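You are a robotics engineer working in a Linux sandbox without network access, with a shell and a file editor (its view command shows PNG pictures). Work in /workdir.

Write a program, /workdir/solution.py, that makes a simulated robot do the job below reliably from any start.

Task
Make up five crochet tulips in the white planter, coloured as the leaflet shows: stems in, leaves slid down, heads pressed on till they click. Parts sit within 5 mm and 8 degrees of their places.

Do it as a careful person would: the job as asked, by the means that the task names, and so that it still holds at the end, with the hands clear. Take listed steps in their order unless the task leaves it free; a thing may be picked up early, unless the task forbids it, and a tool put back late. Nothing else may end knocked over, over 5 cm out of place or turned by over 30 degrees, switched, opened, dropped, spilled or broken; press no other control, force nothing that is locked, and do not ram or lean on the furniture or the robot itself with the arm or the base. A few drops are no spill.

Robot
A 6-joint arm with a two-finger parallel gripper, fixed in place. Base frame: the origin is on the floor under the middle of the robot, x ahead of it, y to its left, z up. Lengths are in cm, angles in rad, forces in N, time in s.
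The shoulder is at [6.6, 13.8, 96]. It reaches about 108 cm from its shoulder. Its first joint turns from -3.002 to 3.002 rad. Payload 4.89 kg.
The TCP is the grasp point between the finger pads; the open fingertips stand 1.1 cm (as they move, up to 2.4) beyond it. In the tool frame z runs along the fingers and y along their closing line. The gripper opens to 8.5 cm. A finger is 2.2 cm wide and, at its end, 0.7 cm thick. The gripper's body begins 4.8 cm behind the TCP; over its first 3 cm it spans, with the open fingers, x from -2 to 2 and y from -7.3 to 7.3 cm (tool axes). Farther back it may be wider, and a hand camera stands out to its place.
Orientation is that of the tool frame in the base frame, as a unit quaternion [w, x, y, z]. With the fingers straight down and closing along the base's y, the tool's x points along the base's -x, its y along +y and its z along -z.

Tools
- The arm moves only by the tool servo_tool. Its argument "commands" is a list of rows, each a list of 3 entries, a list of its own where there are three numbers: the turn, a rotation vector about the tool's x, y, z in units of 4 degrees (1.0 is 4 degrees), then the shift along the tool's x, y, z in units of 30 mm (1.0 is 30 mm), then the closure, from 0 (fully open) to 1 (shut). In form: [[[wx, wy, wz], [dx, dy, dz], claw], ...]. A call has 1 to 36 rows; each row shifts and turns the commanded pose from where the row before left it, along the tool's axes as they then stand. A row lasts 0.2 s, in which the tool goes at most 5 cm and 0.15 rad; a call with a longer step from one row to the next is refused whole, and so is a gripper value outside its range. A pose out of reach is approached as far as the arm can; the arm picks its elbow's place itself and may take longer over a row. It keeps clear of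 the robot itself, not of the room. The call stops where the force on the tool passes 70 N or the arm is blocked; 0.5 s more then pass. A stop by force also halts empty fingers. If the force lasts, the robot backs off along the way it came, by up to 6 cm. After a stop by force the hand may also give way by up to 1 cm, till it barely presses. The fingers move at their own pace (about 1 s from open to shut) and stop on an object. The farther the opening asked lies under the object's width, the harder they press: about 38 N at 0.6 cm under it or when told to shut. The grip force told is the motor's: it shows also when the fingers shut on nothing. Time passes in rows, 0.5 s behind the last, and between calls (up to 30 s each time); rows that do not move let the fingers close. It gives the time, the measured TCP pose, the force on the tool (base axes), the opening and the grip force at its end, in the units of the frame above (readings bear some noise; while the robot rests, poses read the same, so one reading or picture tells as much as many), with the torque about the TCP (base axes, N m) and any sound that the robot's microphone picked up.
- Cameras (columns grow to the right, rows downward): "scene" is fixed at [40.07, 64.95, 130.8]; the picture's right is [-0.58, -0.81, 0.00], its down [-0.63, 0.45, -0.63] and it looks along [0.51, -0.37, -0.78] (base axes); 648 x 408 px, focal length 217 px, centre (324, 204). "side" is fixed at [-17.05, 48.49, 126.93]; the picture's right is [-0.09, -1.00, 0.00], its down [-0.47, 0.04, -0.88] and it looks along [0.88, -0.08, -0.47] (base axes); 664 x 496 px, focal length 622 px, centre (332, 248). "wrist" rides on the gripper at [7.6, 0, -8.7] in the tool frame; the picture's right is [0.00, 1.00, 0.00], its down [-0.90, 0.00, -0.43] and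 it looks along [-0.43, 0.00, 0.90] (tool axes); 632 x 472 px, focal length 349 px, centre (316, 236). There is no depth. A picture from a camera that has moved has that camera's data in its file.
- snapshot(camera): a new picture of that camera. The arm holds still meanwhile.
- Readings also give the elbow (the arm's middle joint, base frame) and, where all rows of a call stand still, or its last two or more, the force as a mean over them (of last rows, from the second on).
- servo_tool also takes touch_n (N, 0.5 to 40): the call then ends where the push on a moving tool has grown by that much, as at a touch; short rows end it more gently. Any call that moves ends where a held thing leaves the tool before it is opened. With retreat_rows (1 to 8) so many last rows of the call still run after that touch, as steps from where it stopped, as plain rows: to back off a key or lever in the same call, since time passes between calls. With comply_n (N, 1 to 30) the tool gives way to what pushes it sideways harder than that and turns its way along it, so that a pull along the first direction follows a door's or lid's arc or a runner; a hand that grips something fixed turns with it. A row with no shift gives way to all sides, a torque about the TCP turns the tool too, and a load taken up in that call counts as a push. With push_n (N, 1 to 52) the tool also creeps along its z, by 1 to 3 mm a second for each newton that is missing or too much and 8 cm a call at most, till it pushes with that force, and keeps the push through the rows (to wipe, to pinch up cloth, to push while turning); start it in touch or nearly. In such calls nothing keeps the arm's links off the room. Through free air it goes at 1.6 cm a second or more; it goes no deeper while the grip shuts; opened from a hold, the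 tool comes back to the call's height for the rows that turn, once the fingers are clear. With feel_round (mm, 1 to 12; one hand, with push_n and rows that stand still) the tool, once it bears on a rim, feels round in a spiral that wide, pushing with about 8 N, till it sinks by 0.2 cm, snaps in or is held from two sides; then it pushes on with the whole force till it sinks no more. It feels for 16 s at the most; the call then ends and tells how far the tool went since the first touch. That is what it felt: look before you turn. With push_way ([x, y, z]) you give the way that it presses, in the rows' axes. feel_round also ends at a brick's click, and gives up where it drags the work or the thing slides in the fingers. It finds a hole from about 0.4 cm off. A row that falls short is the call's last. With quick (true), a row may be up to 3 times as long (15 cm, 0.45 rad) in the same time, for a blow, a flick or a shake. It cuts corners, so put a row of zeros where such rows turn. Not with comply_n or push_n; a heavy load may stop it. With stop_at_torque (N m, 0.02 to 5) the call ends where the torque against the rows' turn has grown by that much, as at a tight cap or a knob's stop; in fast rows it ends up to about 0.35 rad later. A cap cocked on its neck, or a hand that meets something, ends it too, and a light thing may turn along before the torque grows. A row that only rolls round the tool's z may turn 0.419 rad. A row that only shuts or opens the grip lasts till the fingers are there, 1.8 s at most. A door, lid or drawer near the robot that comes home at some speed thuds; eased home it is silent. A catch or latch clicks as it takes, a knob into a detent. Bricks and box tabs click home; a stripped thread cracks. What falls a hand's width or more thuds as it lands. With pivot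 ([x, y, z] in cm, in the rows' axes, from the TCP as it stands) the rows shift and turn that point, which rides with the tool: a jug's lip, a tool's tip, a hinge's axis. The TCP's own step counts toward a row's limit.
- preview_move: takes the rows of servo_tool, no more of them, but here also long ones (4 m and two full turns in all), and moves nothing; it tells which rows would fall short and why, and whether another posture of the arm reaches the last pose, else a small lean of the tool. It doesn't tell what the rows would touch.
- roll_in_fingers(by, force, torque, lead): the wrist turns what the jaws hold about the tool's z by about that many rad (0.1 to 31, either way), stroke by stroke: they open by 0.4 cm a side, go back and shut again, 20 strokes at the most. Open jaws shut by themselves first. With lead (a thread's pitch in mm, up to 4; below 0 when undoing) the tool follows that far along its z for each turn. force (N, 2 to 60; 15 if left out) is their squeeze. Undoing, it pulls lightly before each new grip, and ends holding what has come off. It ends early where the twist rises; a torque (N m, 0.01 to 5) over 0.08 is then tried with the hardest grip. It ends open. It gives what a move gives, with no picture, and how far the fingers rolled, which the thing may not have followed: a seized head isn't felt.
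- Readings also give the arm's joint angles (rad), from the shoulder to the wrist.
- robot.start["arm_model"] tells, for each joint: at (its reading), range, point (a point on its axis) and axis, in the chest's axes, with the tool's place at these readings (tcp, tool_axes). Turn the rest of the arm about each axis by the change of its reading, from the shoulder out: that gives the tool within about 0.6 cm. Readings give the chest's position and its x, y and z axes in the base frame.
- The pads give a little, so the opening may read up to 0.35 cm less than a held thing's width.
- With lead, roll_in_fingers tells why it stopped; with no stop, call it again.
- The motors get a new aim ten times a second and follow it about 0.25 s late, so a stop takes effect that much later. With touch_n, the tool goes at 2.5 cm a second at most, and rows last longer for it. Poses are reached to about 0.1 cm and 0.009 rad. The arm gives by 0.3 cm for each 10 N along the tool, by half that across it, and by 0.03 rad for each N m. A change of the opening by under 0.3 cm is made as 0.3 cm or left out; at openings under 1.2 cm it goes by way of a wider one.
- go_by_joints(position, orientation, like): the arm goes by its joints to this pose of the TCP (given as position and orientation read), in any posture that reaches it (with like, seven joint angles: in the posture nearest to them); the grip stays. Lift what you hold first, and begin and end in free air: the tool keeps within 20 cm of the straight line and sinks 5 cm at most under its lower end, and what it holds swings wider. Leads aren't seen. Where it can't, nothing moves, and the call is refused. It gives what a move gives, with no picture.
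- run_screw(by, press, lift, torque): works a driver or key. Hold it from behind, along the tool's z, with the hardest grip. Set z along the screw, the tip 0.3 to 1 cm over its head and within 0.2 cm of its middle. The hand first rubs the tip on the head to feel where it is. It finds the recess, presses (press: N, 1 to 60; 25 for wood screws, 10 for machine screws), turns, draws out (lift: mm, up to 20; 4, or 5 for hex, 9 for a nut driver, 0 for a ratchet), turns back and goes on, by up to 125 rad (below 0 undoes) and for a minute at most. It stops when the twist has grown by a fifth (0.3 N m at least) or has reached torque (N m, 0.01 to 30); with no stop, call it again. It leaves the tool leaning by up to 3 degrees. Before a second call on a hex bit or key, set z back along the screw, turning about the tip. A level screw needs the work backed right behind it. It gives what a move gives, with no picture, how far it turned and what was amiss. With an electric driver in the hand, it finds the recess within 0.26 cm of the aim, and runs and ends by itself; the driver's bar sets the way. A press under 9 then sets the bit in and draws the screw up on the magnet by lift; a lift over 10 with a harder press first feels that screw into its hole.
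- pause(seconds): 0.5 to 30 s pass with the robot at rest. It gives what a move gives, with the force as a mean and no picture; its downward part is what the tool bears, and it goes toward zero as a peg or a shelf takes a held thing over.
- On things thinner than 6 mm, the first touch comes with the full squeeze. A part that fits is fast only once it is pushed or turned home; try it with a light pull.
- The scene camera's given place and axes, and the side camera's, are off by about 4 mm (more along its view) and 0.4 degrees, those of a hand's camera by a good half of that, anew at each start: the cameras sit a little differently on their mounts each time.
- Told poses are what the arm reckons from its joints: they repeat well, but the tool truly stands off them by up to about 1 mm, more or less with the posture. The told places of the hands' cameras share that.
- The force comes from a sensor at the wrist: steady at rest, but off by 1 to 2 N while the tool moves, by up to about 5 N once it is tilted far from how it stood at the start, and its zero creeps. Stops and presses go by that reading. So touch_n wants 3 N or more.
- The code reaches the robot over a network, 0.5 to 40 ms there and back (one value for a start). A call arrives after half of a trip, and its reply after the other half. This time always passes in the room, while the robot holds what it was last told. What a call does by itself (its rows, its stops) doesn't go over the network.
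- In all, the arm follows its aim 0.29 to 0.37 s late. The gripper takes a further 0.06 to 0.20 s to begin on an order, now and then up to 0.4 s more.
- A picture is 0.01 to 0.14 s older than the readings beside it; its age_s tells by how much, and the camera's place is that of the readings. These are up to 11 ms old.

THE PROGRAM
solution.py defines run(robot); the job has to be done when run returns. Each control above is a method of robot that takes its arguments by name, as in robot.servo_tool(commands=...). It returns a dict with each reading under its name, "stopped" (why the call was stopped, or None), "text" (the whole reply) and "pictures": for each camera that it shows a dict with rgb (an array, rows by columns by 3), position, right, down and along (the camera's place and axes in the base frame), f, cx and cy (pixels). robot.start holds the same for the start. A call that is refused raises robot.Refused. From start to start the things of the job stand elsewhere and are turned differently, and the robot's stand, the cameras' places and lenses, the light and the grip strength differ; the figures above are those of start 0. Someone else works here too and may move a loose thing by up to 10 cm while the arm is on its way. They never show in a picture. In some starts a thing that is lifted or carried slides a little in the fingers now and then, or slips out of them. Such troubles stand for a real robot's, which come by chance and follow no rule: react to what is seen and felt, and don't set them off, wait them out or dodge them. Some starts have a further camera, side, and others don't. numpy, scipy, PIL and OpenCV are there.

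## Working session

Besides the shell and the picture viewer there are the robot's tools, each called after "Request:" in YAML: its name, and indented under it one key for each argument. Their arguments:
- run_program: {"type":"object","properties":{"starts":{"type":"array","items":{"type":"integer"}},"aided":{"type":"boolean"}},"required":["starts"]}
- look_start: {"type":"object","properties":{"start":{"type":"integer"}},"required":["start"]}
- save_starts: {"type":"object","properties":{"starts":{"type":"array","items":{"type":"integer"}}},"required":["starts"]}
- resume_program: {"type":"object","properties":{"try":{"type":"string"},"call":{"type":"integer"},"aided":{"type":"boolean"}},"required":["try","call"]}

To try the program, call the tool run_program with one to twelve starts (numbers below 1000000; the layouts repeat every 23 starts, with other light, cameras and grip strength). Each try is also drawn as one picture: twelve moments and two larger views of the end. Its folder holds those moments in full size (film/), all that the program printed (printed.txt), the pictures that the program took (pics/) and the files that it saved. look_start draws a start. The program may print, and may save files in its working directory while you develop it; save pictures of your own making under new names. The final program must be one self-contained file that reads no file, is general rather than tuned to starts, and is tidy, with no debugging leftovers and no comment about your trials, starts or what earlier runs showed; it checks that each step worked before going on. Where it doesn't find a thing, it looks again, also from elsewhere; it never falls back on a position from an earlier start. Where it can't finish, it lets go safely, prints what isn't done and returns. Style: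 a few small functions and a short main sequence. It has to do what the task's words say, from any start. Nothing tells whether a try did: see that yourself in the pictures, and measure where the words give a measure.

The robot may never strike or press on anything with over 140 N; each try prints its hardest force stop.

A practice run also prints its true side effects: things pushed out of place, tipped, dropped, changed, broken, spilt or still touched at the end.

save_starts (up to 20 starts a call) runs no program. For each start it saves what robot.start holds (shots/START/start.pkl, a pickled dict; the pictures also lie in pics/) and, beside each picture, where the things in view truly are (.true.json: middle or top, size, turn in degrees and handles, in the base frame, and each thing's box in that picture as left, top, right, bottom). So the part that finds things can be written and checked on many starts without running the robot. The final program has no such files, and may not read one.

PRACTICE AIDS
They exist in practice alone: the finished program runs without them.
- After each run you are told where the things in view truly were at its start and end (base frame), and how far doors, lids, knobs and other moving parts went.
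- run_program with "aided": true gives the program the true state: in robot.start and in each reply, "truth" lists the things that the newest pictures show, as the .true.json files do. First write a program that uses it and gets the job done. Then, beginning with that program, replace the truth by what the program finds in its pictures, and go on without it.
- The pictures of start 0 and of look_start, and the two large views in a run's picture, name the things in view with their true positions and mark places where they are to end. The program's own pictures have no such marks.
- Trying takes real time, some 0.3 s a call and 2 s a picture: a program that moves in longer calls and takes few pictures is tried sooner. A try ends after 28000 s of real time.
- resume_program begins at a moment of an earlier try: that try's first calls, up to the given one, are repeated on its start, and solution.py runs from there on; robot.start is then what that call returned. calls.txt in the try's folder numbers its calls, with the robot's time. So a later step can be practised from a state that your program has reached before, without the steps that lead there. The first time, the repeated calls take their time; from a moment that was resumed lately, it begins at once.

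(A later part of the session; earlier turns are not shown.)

Request:
run_program:
  starts: [512,513,514,515,516,517,518,519,520,521,522,523]

```text
start 512: the program ran to its end; ended at 792 s after 419 calls; force stops 0; side effects: none; picture: runs/048_start512/film.png
truly, at the start (base frame, cm): white planter middle [54.5, -60.5, 76.7], turned -90.0 degrees; tulip stem middle [50.8, -35.9, 81.5], turned -180.0 degrees; leaf pair middle [56.8, -78.0, 78.1], turned -4.0 degrees; tulip stem middle [50.8, -41.1, 81.5], turned -180.0 degrees; leaf pair middle [35.1, -76.1, 76.0], turned -164.0 degrees; tulip stem middle [56.0, -35.9, 81.5], turned -180.0 degrees; leaf pair middle [64.9, -59.1, 78.1], turned 127.0 degrees; tulip stem middle [56.0, -41.1, 81.5], turned 180.0 degrees; leaf pair middle [49.7, -87.7, 78.1], turned -33.0 degrees; tulip stem middle [61.2, -38.5, 81.5], turned -180.0 degrees; leaf pair middle [34.7, -83.9, 75.2], turned -97.0 degrees; pink tulip head middle [42.6, -25.6, 75.8], turned -104.0 degrees; yellow tulip head middle [40.6, -47.2, 77.2], turned -27.0 degrees; red tulip head middle [47.3, -24.7, 75.8], turned 50.0 degrees; yellow tulip head middle [62.6, -51.1, 75.8], turned 105.0 degrees; pink tulip head middle [36.9, -40.6, 75.8], turned -107.0 degrees
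truly, at the end (base frame, cm): white planter middle [54.5, -60.5, 76.7], turned -90.0 degrees; tulip stem middle [54.5, -55.3, 82.7], turned 176.0 degrees; leaf pair middle [54.4, -60.6, 83.3], turned 179.0 degrees; tulip stem middle [54.6, -50.1, 82.7], turned -144.0 degrees; leaf pair middle [54.5, -55.2, 83.3], turned -180.0 degrees; tulip stem middle [54.5, -65.7, 82.7], turned 180.0 degrees; leaf pair middle [54.5, -65.6, 83.3], turned 179.0 degrees; tulip stem middle [54.5, -60.5, 82.7], turned -156.0 degrees; leaf pair middle [54.4, -70.9, 83.3], turned -1.0 degrees; tulip stem middle [54.5, -70.9, 82.7], turned 133.0 degrees; leaf pair middle [54.5, -50.0, 83.3], turned 1.0 degrees; pink tulip head middle [54.5, -70.9, 91.1], turned 71.0 degrees; yellow tulip head middle [54.5, -65.7, 91.1], turned 52.0 degrees; red tulip head middle [54.5, -60.5, 91.1], turned 178.0 degrees; yellow tulip head middle [54.5, -55.3, 91.1], turned 156.0 degrees; pink tulip head middle [54.6, -50.1, 91.1], turned 145.0 degrees

start 513: the program ran to its end; ended at 864 s after 448 calls; force stops 0; side effects: none; picture: runs/048_start513/film.png
truly, at the start (base frame, cm): white planter middle [64.5, -55.5, 76.7], turned -90.0 degrees; tulip stem middle [60.2, -27.6, 81.5], turned -175.0 degrees; leaf pair middle [51.5, -56.6, 79.5], turned 168.0 degrees; tulip stem middle [60.7, -32.8, 81.5], turned -175.0 degrees; leaf pair middle [61.6, -80.4, 78.1], turned -22.0 degrees; tulip stem middle [65.4, -27.2, 81.5], turned -175.0 degrees; leaf pair middle [47.1, -64.3, 78.1], turned 11.0 degrees; tulip stem middle [65.8, -32.4, 81.5], turned -175.0 degrees; leaf pair middle [50.4, -73.5, 79.5], turned -7.0 degrees; tulip stem middle [70.8, -29.3, 81.5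], turned -175.0 degrees; leaf pair middle [47.0, -78.8, 79.5], turned 20.0 degrees; pink tulip head middle [51.8, -21.2, 75.8], turned 15.0 degrees; yellow tulip head middle [72.9, -53.4, 75.8], turned 70.0 degrees; red tulip head middle [46.7, -37.8, 75.8], turned 143.0 degrees; yellow tulip head middle [72.4, -61.2, 75.8], turned -97.0 degrees; pink tulip head middle [73.4, -46.9, 75.8], turned 110.0 degrees
truly, at the end (base frame, cm): white planter middle [64.5, -55.5, 76.7], turned -90.0 degrees; tulip stem middle [64.6, -65.8, 82.7], turned 101.0 degrees; leaf pair middle [64.6, -60.7, 83.3], turned -179.0 degrees; tulip stem middle [64.6, -55.4, 82.7], turned -166.0 degrees; leaf pair middle [64.6, -45.0, 83.3], turned 0.0 degrees; tulip stem middle [64.6, -50.3, 82.7], turned 173.0 degrees; leaf pair middle [64.6, -50.3, 83.3], turned -2.0 degrees; tulip stem middle [64.5, -45.1, 82.7], turned -165.0 degrees; leaf pair middle [64.5, -65.9, 83.3], turned 0.0 degrees; tulip stem middle [64.5, -60.7, 82.7], turned -162.0 degrees; leaf pair middle [64.5, -55.4, 83.3], turned -1.0 degrees; pink tulip head middle [64.5, -45.1, 91.1], turned 146.0 degrees; yellow tulip head middle [64.5, -60.7, 91.1], turned -129.0 degrees; red tulip head middle [64.6, -55.4, 91.1], turned 157.0 degrees; yellow tulip head middle [64.6, -50.3, 91.1], turned 128.0 degrees; pink tulip head middle [64.5, -65.8, 91.1], turned -141.0 degrees

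start 514: the program ran to its end; ended at 749 s after 430 calls; force stops 0; side effects: none; picture: runs/048_start514/film.png
truly, at the start (base frame, cm): white planter middle [59.7, -64.0, 76.7], turned -93.0 degrees; tulip stem middle [50.8, -35.9, 81.5], turned -180.0 degrees; leaf pair middle [42.0, -66.0, 79.5], turned 3.0 degrees; tulip stem middle [50.8, -41.1, 81.5], turned -180.0 degrees; leaf pair middle [44.6, -70.9, 79.5], turned 3.0 degrees; tulip stem middle [56.0, -35.9, 81.5], turned -180.0 degrees; leaf pair middle [49.0, -76.9, 78.1], turned -4.0 degrees; tulip stem middle [56.0, -41.1, 81.5], turned 180.0 degrees; leaf pair middle [45.2, -81.2, 79.5], turned 3.0 degrees; tulip stem middle [61.2, -38.5, 81.5], turned -180.0 degrees; leaf pair middle [40.4, -89.6, 78.1], turned 48.0 degrees; pink tulip head middle [48.1, -29.4, 75.8], turned 73.0 degrees; yellow tulip head middle [48.2, -53.7, 75.8], turned -104.0 degrees; red tulip head middle [41.5, -26.7, 75.8], turned -98.0 degrees; yellow tulip head middle [50.9, -46.9, 75.8], turned -95.0 degrees; pink tulip head middle [38.1, -43.9, 77.2], turned 78.0 degrees
truly, at the end (base frame, cm): white planter middle [59.7, -64.0, 76.7], turned -93.0 degrees; tulip stem middle [59.9, -58.8, 82.7], turned 176.0 degrees; leaf pair middle [59.8, -58.8, 83.3], turned -4.0 degrees; tulip stem middle [60.2, -53.7, 82.7], turned -147.0 degrees; leaf pair middle [60.2, -53.7, 83.3], turned -4.0 degrees; tulip stem middle [59.7, -64.0, 82.7], turned -167.0 degrees; leaf pair middle [59.4, -69.2, 83.3], turned -4.0 degrees; tulip stem middle [59.4, -69.2, 82.7], turned 118.0 degrees; leaf pair middle [59.1, -74.4, 83.3], turned -4.0 degrees; tulip stem middle [59.2, -74.5, 82.7], turned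 93.0 degrees; leaf pair middle [59.6, -64.0, 83.3], turned 179.0 degrees; pink tulip head middle [60.2, -53.7, 91.1], turned 122.0 degrees; yellow tulip head middle [59.8, -58.8, 91.1], turned 131.0 degrees; red tulip head middle [59.7, -64.0, 91.1], turned 149.0 degrees; yellow tulip head middle [59.4, -69.2, 91.1], turned -162.0 degrees; pink tulip head middle [59.2, -74.5, 91.1], turned 74.0 degrees

start 515: the program ran to its end; ended at 938 s after 481 calls; force stops 0; side effects: none; picture: runs/048_start515/film.png
truly, at the start (base frame, cm): white planter middle [59.5, -65.5, 76.7], turned -90.0 degrees; tulip stem middle [54.7, -42.3, 81.5], turned -176.0 degrees; leaf pair middle [40.7, -47.3, 78.1], turned -89.0 degrees; tulip stem middle [55.1, -47.5, 81.5], turned -176.0 degrees; leaf pair middle [41.5, -74.2, 78.1], turned 37.0 degrees; tulip stem middle [59.9, -41.9, 81.5], turned -176.0 degrees; leaf pair middle [41.7, -56.2, 78.1], turned -84.0 degrees; tulip stem middle [60.3, -47.1, 81.5], turned -176.0 degrees; leaf pair middle [55.2, -93.0, 78.1], turned -162.0 degrees; tulip stem middle [65.3, -44.1, 81.5], turned -176.0 degrees; leaf pair middle [43.0, -91.0, 78.1], turned -129.0 degrees; pink tulip head middle [67.0, -61.2, 75.8], turned -158.0 degrees; yellow tulip head middle [55.0, -31.4, 75.8], turned 141.0 degrees; red tulip head middle [53.0, -63.6, 75.8], turned -48.0 degrees; yellow tulip head middle [47.9, -45.8, 77.2], turned 98.0 degrees; pink tulip head middle [72.1, -39.0, 75.8], turned -178.0 degrees
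truly, at the end (base frame, cm): white planter middle [59.5, -65.5, 76.7], turned -90.0 degrees; tulip stem middle [59.5, -60.3, 82.7], turned 124.0 degrees; leaf pair middle [59.5, -65.6, 83.3], turned -177.0 degrees; tulip stem middle [59.5, -55.1, 82.7], turned -139.0 degrees; leaf pair middle [59.5, -70.6, 83.3], turned -1.0 degrees; tulip stem middle [59.6, -65.5, 82.7], turned -156.0 degrees; leaf pair middle [59.6, -75.9, 83.3], turned -178.0 degrees; tulip stem middle [59.6, -75.9, 82.7], turned 112.0 degrees; leaf pair middle [59.6, -55.0, 83.3], turned 180.0 degrees; tulip stem middle [59.5, -70.6, 82.7], turned 101.0 degrees; leaf pair middle [59.5, -60.3, 83.3], turned -2.0 degrees; pink tulip head middle [59.6, -75.9, 91.1], turned 78.0 degrees; yellow tulip head middle [59.5, -70.6, 91.1], turned -148.0 degrees; red tulip head middle [59.5, -65.5, 91.1], turned 44.0 degrees; yellow tulip head middle [59.5, -60.3, 91.1], turned 81.0 degrees; pink tulip head middle [59.5, -55.1, 91.1], turned 135.0 degrees
Looking again: a leaf is not where it was
Looking again: a leaf is not where it was

start 516: the program ran to its end; ended at 835 s after 424 calls; force stops 0; side effects: none; picture: runs/048_start516/film.png
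truly, at the start (base frame, cm): white planter middle [58.6, -55.8, 76.7], turned -89.0 degrees; tulip stem middle [59.2, -31.1, 81.5], turned 175.0 degrees; leaf pair middle [43.1, -49.9, 75.8], turned -2.0 degrees; tulip stem middle [58.7, -36.3, 81.5], turned 175.0 degrees; leaf pair middle [48.4, -83.4, 78.1], turned 179.0 degrees; tulip stem middle [64.4, -31.6, 81.5], turned 175.0 degrees; leaf pair middle [66.3, -58.6, 78.1], turned 80.0 degrees; tulip stem middle [63.9, -36.8, 81.5], turned 175.0 degrees; leaf pair middle [45.2, -63.7, 79.5], turned -44.0 degrees; tulip stem middle [69.3, -34.6, 81.5], turned 175.0 degrees; leaf pair middle [55.4, -74.5, 78.1], turned -21.0 degrees; pink tulip head middle [41.0, -31.4, 75.8], turned -24.0 degrees; yellow tulip head middle [59.4, -23.9, 75.8], turned 177.0 degrees; red tulip head middle [43.6, -20.0, 75.8], turned -148.0 degrees; yellow tulip head middle [49.4, -41.7, 77.2], turned 145.0 degrees; pink tulip head middle [69.4, -49.6, 75.8], turned -35.0 degrees
truly, at the end (base frame, cm): white planter middle [58.6, -55.9, 76.7], turned -89.0 degrees; tulip stem middle [58.5, -50.7, 82.7], turned 165.0 degrees; leaf pair middle [58.5, -45.4, 83.3], turned -177.0 degrees; tulip stem middle [58.5, -45.4, 82.7], turned -162.0 degrees; leaf pair middle [58.7, -66.3, 83.3], turned -180.0 degrees; tulip stem middle [58.6, -61.0, 82.7], turned 175.0 degrees; leaf pair middle [58.5, -50.6, 83.3], turned 1.0 degrees; tulip stem middle [58.6, -55.8, 82.7], turned -164.0 degrees; leaf pair middle [58.5, -55.8, 83.3], turned -1.0 degrees; tulip stem middle [58.6, -66.2, 82.7], turned 153.0 degrees; leaf pair middle [58.6, -61.0, 83.3], turned 0.0 degrees; pink tulip head middle [58.6, -66.2, 91.1], turned -149.0 degrees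; yellow tulip head middle [58.6, -61.0, 91.1], turned -144.0 degrees; red tulip head middle [58.5, -55.8, 91.1], turned 153.0 degrees; yellow tulip head middle [58.5, -50.7, 91.1], turned 157.0 degrees; pink tulip head middle [58.4, -45.4, 91.1], turned 120.0 degrees

start 517: the program ran to its end; ended at 825 s after 456 calls; force stops 0; side effects: none; picture: runs/048_start517/film.png
truly, at the start (base frame, cm): white planter middle [50.1, -58.6, 76.7], turned -91.0 degrees; tulip stem middle [45.7, -31.7, 81.5], turned 176.0 degrees; leaf pair middle [31.5, -34.8, 78.1], turned 99.0 degrees; tulip stem middle [45.4, -36.9, 81.5], turned 176.0 degrees; leaf pair middle [57.4, -58.1, 78.1], turned -100.0 degrees; tulip stem middle [50.9, -32.1, 81.5], turned 176.0 degrees; leaf pair middle [31.1, -48.2, 78.1], turned -82.0 degrees; tulip stem middle [50.6, -37.3, 81.5], turned 176.0 degrees; leaf pair middle [35.4, -76.1, 79.5], turned -5.0 degrees; tulip stem middle [55.9, -35.1, 81.5], turned 176.0 degrees; leaf pair middle [40.4, -66.1, 78.1], turned -112.0 degrees; pink tulip head middle [35.9, -27.2, 77.2], turned 136.0 degrees; yellow tulip head middle [48.3, -76.5, 75.8], turned -155.0 degrees; red tulip head middle [42.7, -24.9, 75.8], turned 87.0 degrees; yellow tulip head middle [44.7, -51.2, 75.8], turned -16.0 degrees; pink tulip head middle [37.5, -44.4, 77.8], turned 180.0 degrees
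truly, at the end (base frame, cm): white planter middle [50.2, -58.6, 76.7], turned -91.0 degrees; tulip stem middle [50.3, -53.4, 82.7], turned 174.0 degrees; leaf pair middle [49.9, -68.9, 83.3], turned 178.0 degrees; tulip stem middle [50.4, -48.1, 82.7], turned -125.0 degrees; leaf pair middle [50.4, -48.1, 83.3], turned -2.0 degrees; tulip stem middle [50.1, -63.7, 82.7], turned 161.0 degrees; leaf pair middle [50.3, -53.3, 83.3], turned -2.0 degrees; tulip stem middle [50.1, -58.5, 82.7], turned -147.0 degrees; leaf pair middle [50.1, -58.5, 83.3], turned -2.0 degrees; tulip stem middle [49.9, -69.0, 82.7], turned 157.0 degrees; leaf pair middle [50.1, -63.8, 83.3], turned -3.0 degrees; pink tulip head middle [50.5, -48.2, 91.1], turned 134.0 degrees; yellow tulip head middle [50.3, -53.4, 91.1], turned 143.0 degrees; red tulip head middle [50.1, -58.5, 91.1], turned -126.0 degrees; yellow tulip head middle [50.1, -63.8, 91.1], turned 50.0 degrees; pink tulip head middle [49.9, -69.0, 91.1], turned -122.0 degrees

start 518: the program ran to its end; ended at 1015 s after 514 calls; force stops 0; side effects: none; picture: runs/048_start518/film.png
truly, at the start (base frame, cm): white planter middle [49.3, -71.5, 76.7], turned -93.0 degrees; tulip stem middle [47.5, -46.6, 81.5], turned 172.0 degrees; leaf pair middle [36.1, -73.2, 79.5], turned 0.0 degrees; tulip stem middle [46.8, -51.8, 81.5], turned 172.0 degrees; leaf pair middle [36.2, -78.4, 79.5], turned 0.0 degrees; tulip stem middle [52.7, -47.3, 81.5], turned 172.0 degrees; leaf pair middle [50.1, -89.3, 78.1], turned 167.0 degrees; tulip stem middle [52.0, -52.5, 81.5], turned 172.0 degrees; leaf pair middle [31.4, -85.3, 78.1], turned 43.0 degrees; tulip stem middle [57.5, -50.6, 81.5], turned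 172.0 degrees; leaf pair middle [40.0, -96.8, 78.1], turned -131.0 degrees; pink tulip head middle [38.2, -39.0, 75.8], turned 152.0 degrees; yellow tulip head middle [47.6, -38.8, 75.8], turned -157.0 degrees; red tulip head middle [31.4, -58.2, 75.8], turned 87.0 degrees; yellow tulip head middle [58.3, -62.5, 75.8], turned 101.0 degrees; pink tulip head middle [38.6, -47.2, 77.2], turned 117.0 degrees
truly, at the end (base frame, cm): white planter middle [49.3, -71.5, 76.7], turned -93.0 degrees; tulip stem middle [49.6, -66.3, 82.7], turned 167.0 degrees; leaf pair middle [49.3, -71.5, 83.3], turned -4.0 degrees; tulip stem middle [49.9, -61.1, 82.7], turned -161.0 degrees; leaf pair middle [49.1, -76.6, 83.3], turned -4.0 degrees; tulip stem middle [49.3, -71.5, 82.7], turned -156.0 degrees; leaf pair middle [49.9, -61.1, 83.3], turned 180.0 degrees; tulip stem middle [49.0, -76.6, 82.7], turned 94.0 degrees; leaf pair middle [48.8, -81.8, 83.3], turned -3.0 degrees; tulip stem middle [48.9, -81.8, 82.7], turned 129.0 degrees; leaf pair middle [49.6, -66.4, 83.3], turned -3.0 degrees; pink tulip head middle [50.0, -61.1, 91.1], turned -132.0 degrees; yellow tulip head middle [49.0, -76.6, 91.1], turned 87.0 degrees; red tulip head middle [49.3, -71.5, 91.1], turned 127.0 degrees; yellow tulip head middle [49.6, -66.3, 91.1], turned 145.0 degrees; pink tulip head middle [48.9, -81.8, 91.1], turned -157.0 degrees
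Looking again: the fingers missed the head
Looking again: something is in the way of the head

start 519: the program ran to its end; ended at 900 s after 453 calls; force stops 0; side effects: none; picture: runs/048_start519/film.png
truly, at the start (base frame, cm): white planter middle [61.3, -69.6, 76.7], turned -91.0 degrees; tulip stem middle [58.0, -46.2, 81.5], turned 178.0 degrees; leaf pair middle [41.4, -59.2, 78.1], turned 93.0 degrees; tulip stem middle [57.9, -51.4, 81.5], turned 178.0 degrees; leaf pair middle [59.9, -87.0, 78.1], turned 170.0 degrees; tulip stem middle [63.2, -46.3, 81.5], turned 178.0 degrees; leaf pair middle [69.5, -67.2, 78.1], turned 100.0 degrees; tulip stem middle [63.1, -51.5, 81.5], turned 178.0 degrees; leaf pair middle [52.2, -72.1, 76.1], turned 20.0 degrees; tulip stem middle [68.4, -49.1, 81.5], turned 178.0 degrees; leaf pair middle [50.1, -80.0, 78.1], turned -115.0 degrees; pink tulip head middle [51.0, -32.2, 75.8], turned 12.0 degrees; yellow tulip head middle [42.0, -43.9, 75.8], turned -101.0 degrees; red tulip head middle [59.6, -31.5, 75.8], turned -128.0 degrees; yellow tulip head middle [44.3, -32.9, 75.8], turned 1.0 degrees; pink tulip head middle [47.5, -49.9, 77.2], turned -27.0 degrees
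truly, at the end (base frame, cm): white planter middle [61.5, -69.5, 76.7], turned -91.0 degrees; tulip stem middle [61.4, -74.7, 82.7], turned 168.0 degrees; leaf pair middle [61.3, -79.9, 83.3], turned -1.0 degrees; tulip stem middle [61.3, -79.9, 82.7], turned 82.0 degrees; leaf pair middle [61.4, -74.8, 83.3], turned 179.0 degrees; tulip stem middle [61.6, -59.1, 82.7], turned -159.0 degrees; leaf pair middle [61.5, -69.5, 83.3], turned 179.0 degrees; tulip stem middle [61.5, -69.6, 82.7], turned 116.0 degrees; leaf pair middle [61.6, -59.1, 83.3], turned -2.0 degrees; tulip stem middle [61.6, -64.4, 82.7], turned -163.0 degrees; leaf pair middle [61.6, -64.4, 83.3], turned -2.0 degrees; pink tulip head middle [61.3, -79.9, 91.1], turned 98.0 degrees; yellow tulip head middle [61.6, -64.4, 91.1], turned 163.0 degrees; red tulip head middle [61.5, -69.5, 91.1], turned 140.0 degrees; yellow tulip head middle [61.4, -74.8, 91.1], turned 176.0 degrees; pink tulip head middle [61.6, -59.1, 91.1], turned 145.0 degrees
Looking again: the part has slipped out of the fingers

start 520: the program ran to its end; ended at 760 s after 414 calls; force stops 0; side effects: none; picture: runs/048_start520/film.png
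truly, at the start (base frame, cm): white planter middle [45.5, 69.5, 76.7], turned 0.0 degrees; tulip stem middle [22.2, 64.4, 81.5], turned -86.0 degrees; leaf pair middle [50.1, 58.7, 79.5], turned 88.0 degrees; tulip stem middle [27.4, 64.7, 81.5], turned -86.0 degrees; leaf pair middle [40.2, 77.7, 78.1], turned 39.0 degrees; tulip stem middle [21.9, 69.5, 81.5], turned -86.0 degrees; leaf pair middle [74.0, 53.4, 78.1], turned -120.0 degrees; tulip stem middle [27.1, 69.9, 81.5], turned -86.0 degrees; leaf pair middle [62.8, 54.2, 78.1], turned -138.0 degrees; tulip stem middle [24.2, 74.9, 81.5], turned -86.0 degrees; leaf pair middle [68.0, 68.4, 78.1], turned -51.0 degrees; pink tulip head middle [19.0, 52.0, 75.8], turned 134.0 degrees; yellow tulip head middle [12.7, 60.4, 75.8], turned -141.0 degrees; red tulip head middle [42.1, 51.5, 75.8], turned -163.0 degrees; yellow tulip head middle [12.7, 71.8, 75.8], turned 174.0 degrees; pink tulip head middle [41.9, 62.7, 75.8], turned 61.0 degrees
truly, at the end (base frame, cm): white planter middle [45.5, 69.5, 76.7], turned 0.0 degrees; tulip stem middle [40.3, 69.6, 82.7], turned -98.0 degrees; leaf pair middle [45.4, 69.5, 83.3], turned 89.0 degrees; tulip stem middle [35.1, 69.6, 82.7], turned -77.0 degrees; leaf pair middle [40.3, 69.5, 83.3], turned 90.0 degrees; tulip stem middle [50.7, 69.5, 82.7], turned -94.0 degrees; leaf pair middle [55.9, 69.5, 83.3], turned -89.0 degrees; tulip stem middle [45.5, 69.6, 82.7], turned -81.0 degrees; leaf pair middle [50.7, 69.6, 83.3], turned -88.0 degrees; tulip stem middle [55.9, 69.6, 82.7], turned -103.0 degrees; leaf pair middle [35.2, 69.6, 83.3], turned -90.0 degrees; pink tulip head middle [35.1, 69.6, 91.1], turned -135.0 degrees; yellow tulip head middle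 [50.7, 69.5, 91.1], turned -38.0 degrees; red tulip head middle [45.5, 69.6, 91.1], turned -115.0 degrees; yellow tulip head middle [40.3, 69.6, 91.1], turned -139.0 degrees; pink tulip head middle [55.9, 69.6, 91.1], turned 35.0 degrees

start 521: the program ran to its end; ended at 1047 s after 548 calls; force stops 0; side effects: none; picture: runs/048_start521/film.png
truly, at the start (base frame, cm): white planter middle [64.5, -60.5, 76.7], turned -90.0 degrees; tulip stem middle [60.8, -35.9, 81.5], turned -180.0 degrees; leaf pair middle [46.4, -49.2, 78.1], turned 72.0 degrees; tulip stem middle [60.8, -41.1, 81.5], turned -180.0 degrees; leaf pair middle [57.9, -69.8, 78.1], turned 88.0 degrees; tulip stem middle [66.0, -35.9, 81.5], turned -180.0 degrees; leaf pair middle [71.1, -66.5, 78.1], turned -80.0 degrees; tulip stem middle [66.0, -41.1, 81.5], turned 180.0 degrees; leaf pair middle [45.6, -73.4, 75.2], turned 76.0 degrees; tulip stem middle [71.2, -38.5, 81.5], turned -180.0 degrees; leaf pair middle [59.7, -81.3, 78.1], turned -134.0 degrees; pink tulip head middle [50.8, -29.8, 76.2], turned 90.0 degrees; yellow tulip head middle [52.5, -54.6, 77.8], turned -180.0 degrees; red tulip head middle [56.6, -29.0, 75.8], turned 160.0 degrees; yellow tulip head middle [67.8, -28.6, 75.8], turned -85.0 degrees; pink tulip head middle [77.0, -34.0, 75.8], turned -179.0 degrees
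truly, at the end (base frame, cm): white planter middle [64.5, -60.5, 76.7], turned -90.0 degrees; tulip stem middle [64.5, -60.5, 82.7], turned -157.0 degrees; leaf pair middle [64.5, -70.8, 83.3], turned -1.0 degrees; tulip stem middle [64.5, -65.7, 82.7], turned 130.0 degrees; leaf pair middle [64.5, -60.6, 83.3], turned -179.0 degrees; tulip stem middle [64.5, -55.3, 82.7], turned 179.0 degrees; leaf pair middle [64.5, -65.7, 83.3], turned 0.0 degrees; tulip stem middle [64.5, -50.1, 82.7], turned -156.0 degrees; leaf pair middle [64.5, -50.1, 83.3], turned -180.0 degrees; tulip stem middle [64.5, -70.8, 82.7], turned 96.0 degrees; leaf pair middle [64.5, -55.4, 83.3], turned -180.0 degrees; pink tulip head middle [64.5, -70.8, 91.1], turned -143.0 degrees; yellow tulip head middle [64.4, -65.7, 91.1], turned 19.0 degrees; red tulip head middle [64.5, -60.5, 91.1], turned -52.0 degrees; yellow tulip head middle [64.5, -55.3, 91.1], turned 142.0 degrees; pink tulip head middle [64.5, -50.1, 91.1], turned 132.0 degrees
Looking again: a head is not where it was
Looking again: the part has shifted in the fingers
Looking again: the head does not go in

start 522: the program ran to its end; ended at 857 s after 442 calls; force stops 0; side effects: none; picture: runs/048_start522/film.png
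truly, at the start (base frame, cm): white planter middle [53.9, -58.2, 76.7], turned 90.0 degrees; tulip stem middle [51.1, -33.2, 81.5], turned 179.0 degrees; leaf pair middle [46.9, -69.2, 76.6], turned 98.0 degrees; tulip stem middle [51.0, -38.4, 81.5], turned 179.0 degrees; leaf pair middle [62.8, -57.4, 78.1], turned -9.0 degrees; tulip stem middle [56.3, -33.3, 81.5], turned 179.0 degrees; leaf pair middle [41.8, -85.3, 76.1], turned -68.0 degrees; tulip stem middle [56.2, -38.5, 81.5], turned 179.0 degrees; leaf pair middle [36.5, -72.4, 78.1], turned -168.0 degrees; tulip stem middle [61.5, -36.0, 81.5], turned 179.0 degrees; leaf pair middle [52.7, -78.3, 78.1], turned -139.0 degrees; pink tulip head middle [46.2, -22.9, 75.8], turned 75.0 degrees; yellow tulip head middle [40.4, -49.5, 77.2], turned -38.0 degrees; red tulip head middle [53.9, -22.3, 75.8], turned -176.0 degrees; yellow tulip head middle [37.8, -43.2, 75.9], turned -161.0 degrees; pink tulip head middle [39.9, -21.4, 75.8], turned -131.0 degrees
truly, at the end (base frame, cm): white planter middle [53.9, -58.2, 76.7], turned 90.0 degrees; tulip stem middle [53.9, -53.0, 82.7], turned 177.0 degrees; leaf pair middle [54.0, -47.8, 83.3], turned 1.0 degrees; tulip stem middle [54.0, -47.8, 82.7], turned -144.0 degrees; leaf pair middle [53.9, -68.6, 83.3], turned -1.0 degrees; tulip stem middle [53.9, -63.4, 82.7], turned 176.0 degrees; leaf pair middle [54.0, -53.0, 83.3], turned -1.0 degrees; tulip stem middle [53.9, -58.2, 82.7], turned -157.0 degrees; leaf pair middle [53.9, -58.3, 83.3], turned 179.0 degrees; tulip stem middle [53.8, -68.6, 82.7], turned 166.0 degrees; leaf pair middle [53.9, -63.5, 83.3], turned 180.0 degrees; pink tulip head middle [53.8, -68.7, 91.1], turned -151.0 degrees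; yellow tulip head middle [53.9, -63.4, 91.1], turned -118.0 degrees; red tulip head middle [53.9, -58.2, 91.1], turned 133.0 degrees; yellow tulip head middle [53.9, -53.0, 91.1], turned 136.0 degrees; pink tulip head middle [54.0, -47.8, 91.1], turned 124.0 degrees

start 523: the program ran to its end; ended at 774 s after 438 calls; force stops 0; side effects: none; picture: runs/048_start523/film.png
truly, at the start (base frame, cm): white planter middle [60.1, -63.7, 76.7], turned -92.0 degrees; tulip stem middle [56.7, -33.7, 81.5], turned 157.0 degrees; leaf pair middle [68.3, -57.1, 78.1], turned -69.0 degrees; tulip stem middle [54.7, -38.5, 81.5], turned 157.0 degrees; leaf pair middle [46.3, -69.1, 79.5], turned -3.0 degrees; tulip stem middle [61.5, -35.7, 81.5], turned 157.0 degrees; leaf pair middle [46.0, -74.3, 79.5], turned -3.0 degrees; tulip stem middle [59.5, -40.5, 81.5], turned 157.0 degrees; leaf pair middle [48.8, -63.3, 79.5], turned 125.0 degrees; tulip stem middle [65.3, -40.1, 81.5], turned 157.0 degrees; leaf pair middle [55.3, -87.1, 78.1], turned -20.0 degrees; pink tulip head middle [56.1, -25.0, 75.8], turned -32.0 degrees; yellow tulip head middle [47.5, -54.6, 77.8], turned 180.0 degrees; red tulip head middle [46.8, -29.2, 75.8], turned 162.0 degrees; yellow tulip head middle [41.8, -54.3, 75.8], turned -126.0 degrees; pink tulip head middle [70.4, -49.7, 75.8], turned -12.0 degrees
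truly, at the end (base frame, cm): white planter middle [60.1, -63.7, 76.7], turned -92.0 degrees; tulip stem middle [59.7, -74.1, 82.7], turned 84.0 degrees; leaf pair middle [60.2, -58.5, 83.3], turned -3.0 degrees; tulip stem middle [60.5, -53.3, 82.7], turned -180.0 degrees; leaf pair middle [59.9, -68.9, 83.3], turned -3.0 degrees; tulip stem middle [59.9, -68.9, 82.7], turned 96.0 degrees; leaf pair middle [59.8, -74.1, 83.3], turned -3.0 degrees; tulip stem middle [60.3, -58.5, 82.7], turned 179.0 degrees; leaf pair middle [60.1, -63.7, 83.3], turned 178.0 degrees; tulip stem middle [60.1, -63.6, 82.7], turned 178.0 degrees; leaf pair middle [60.6, -53.3, 83.3], turned -2.0 degrees; pink tulip head middle [59.7, -74.1, 91.1], turned -153.0 degrees; yellow tulip head middle [59.9, -68.9, 91.1], turned 27.0 degrees; red tulip head middle [60.1, -63.6, 91.1], turned 171.0 degrees; yellow tulip head middle [60.3, -58.5, 91.1], turned 151.0 degrees; pink tulip head middle [60.5, -53.3, 91.1], turned 127.0 degrees
```

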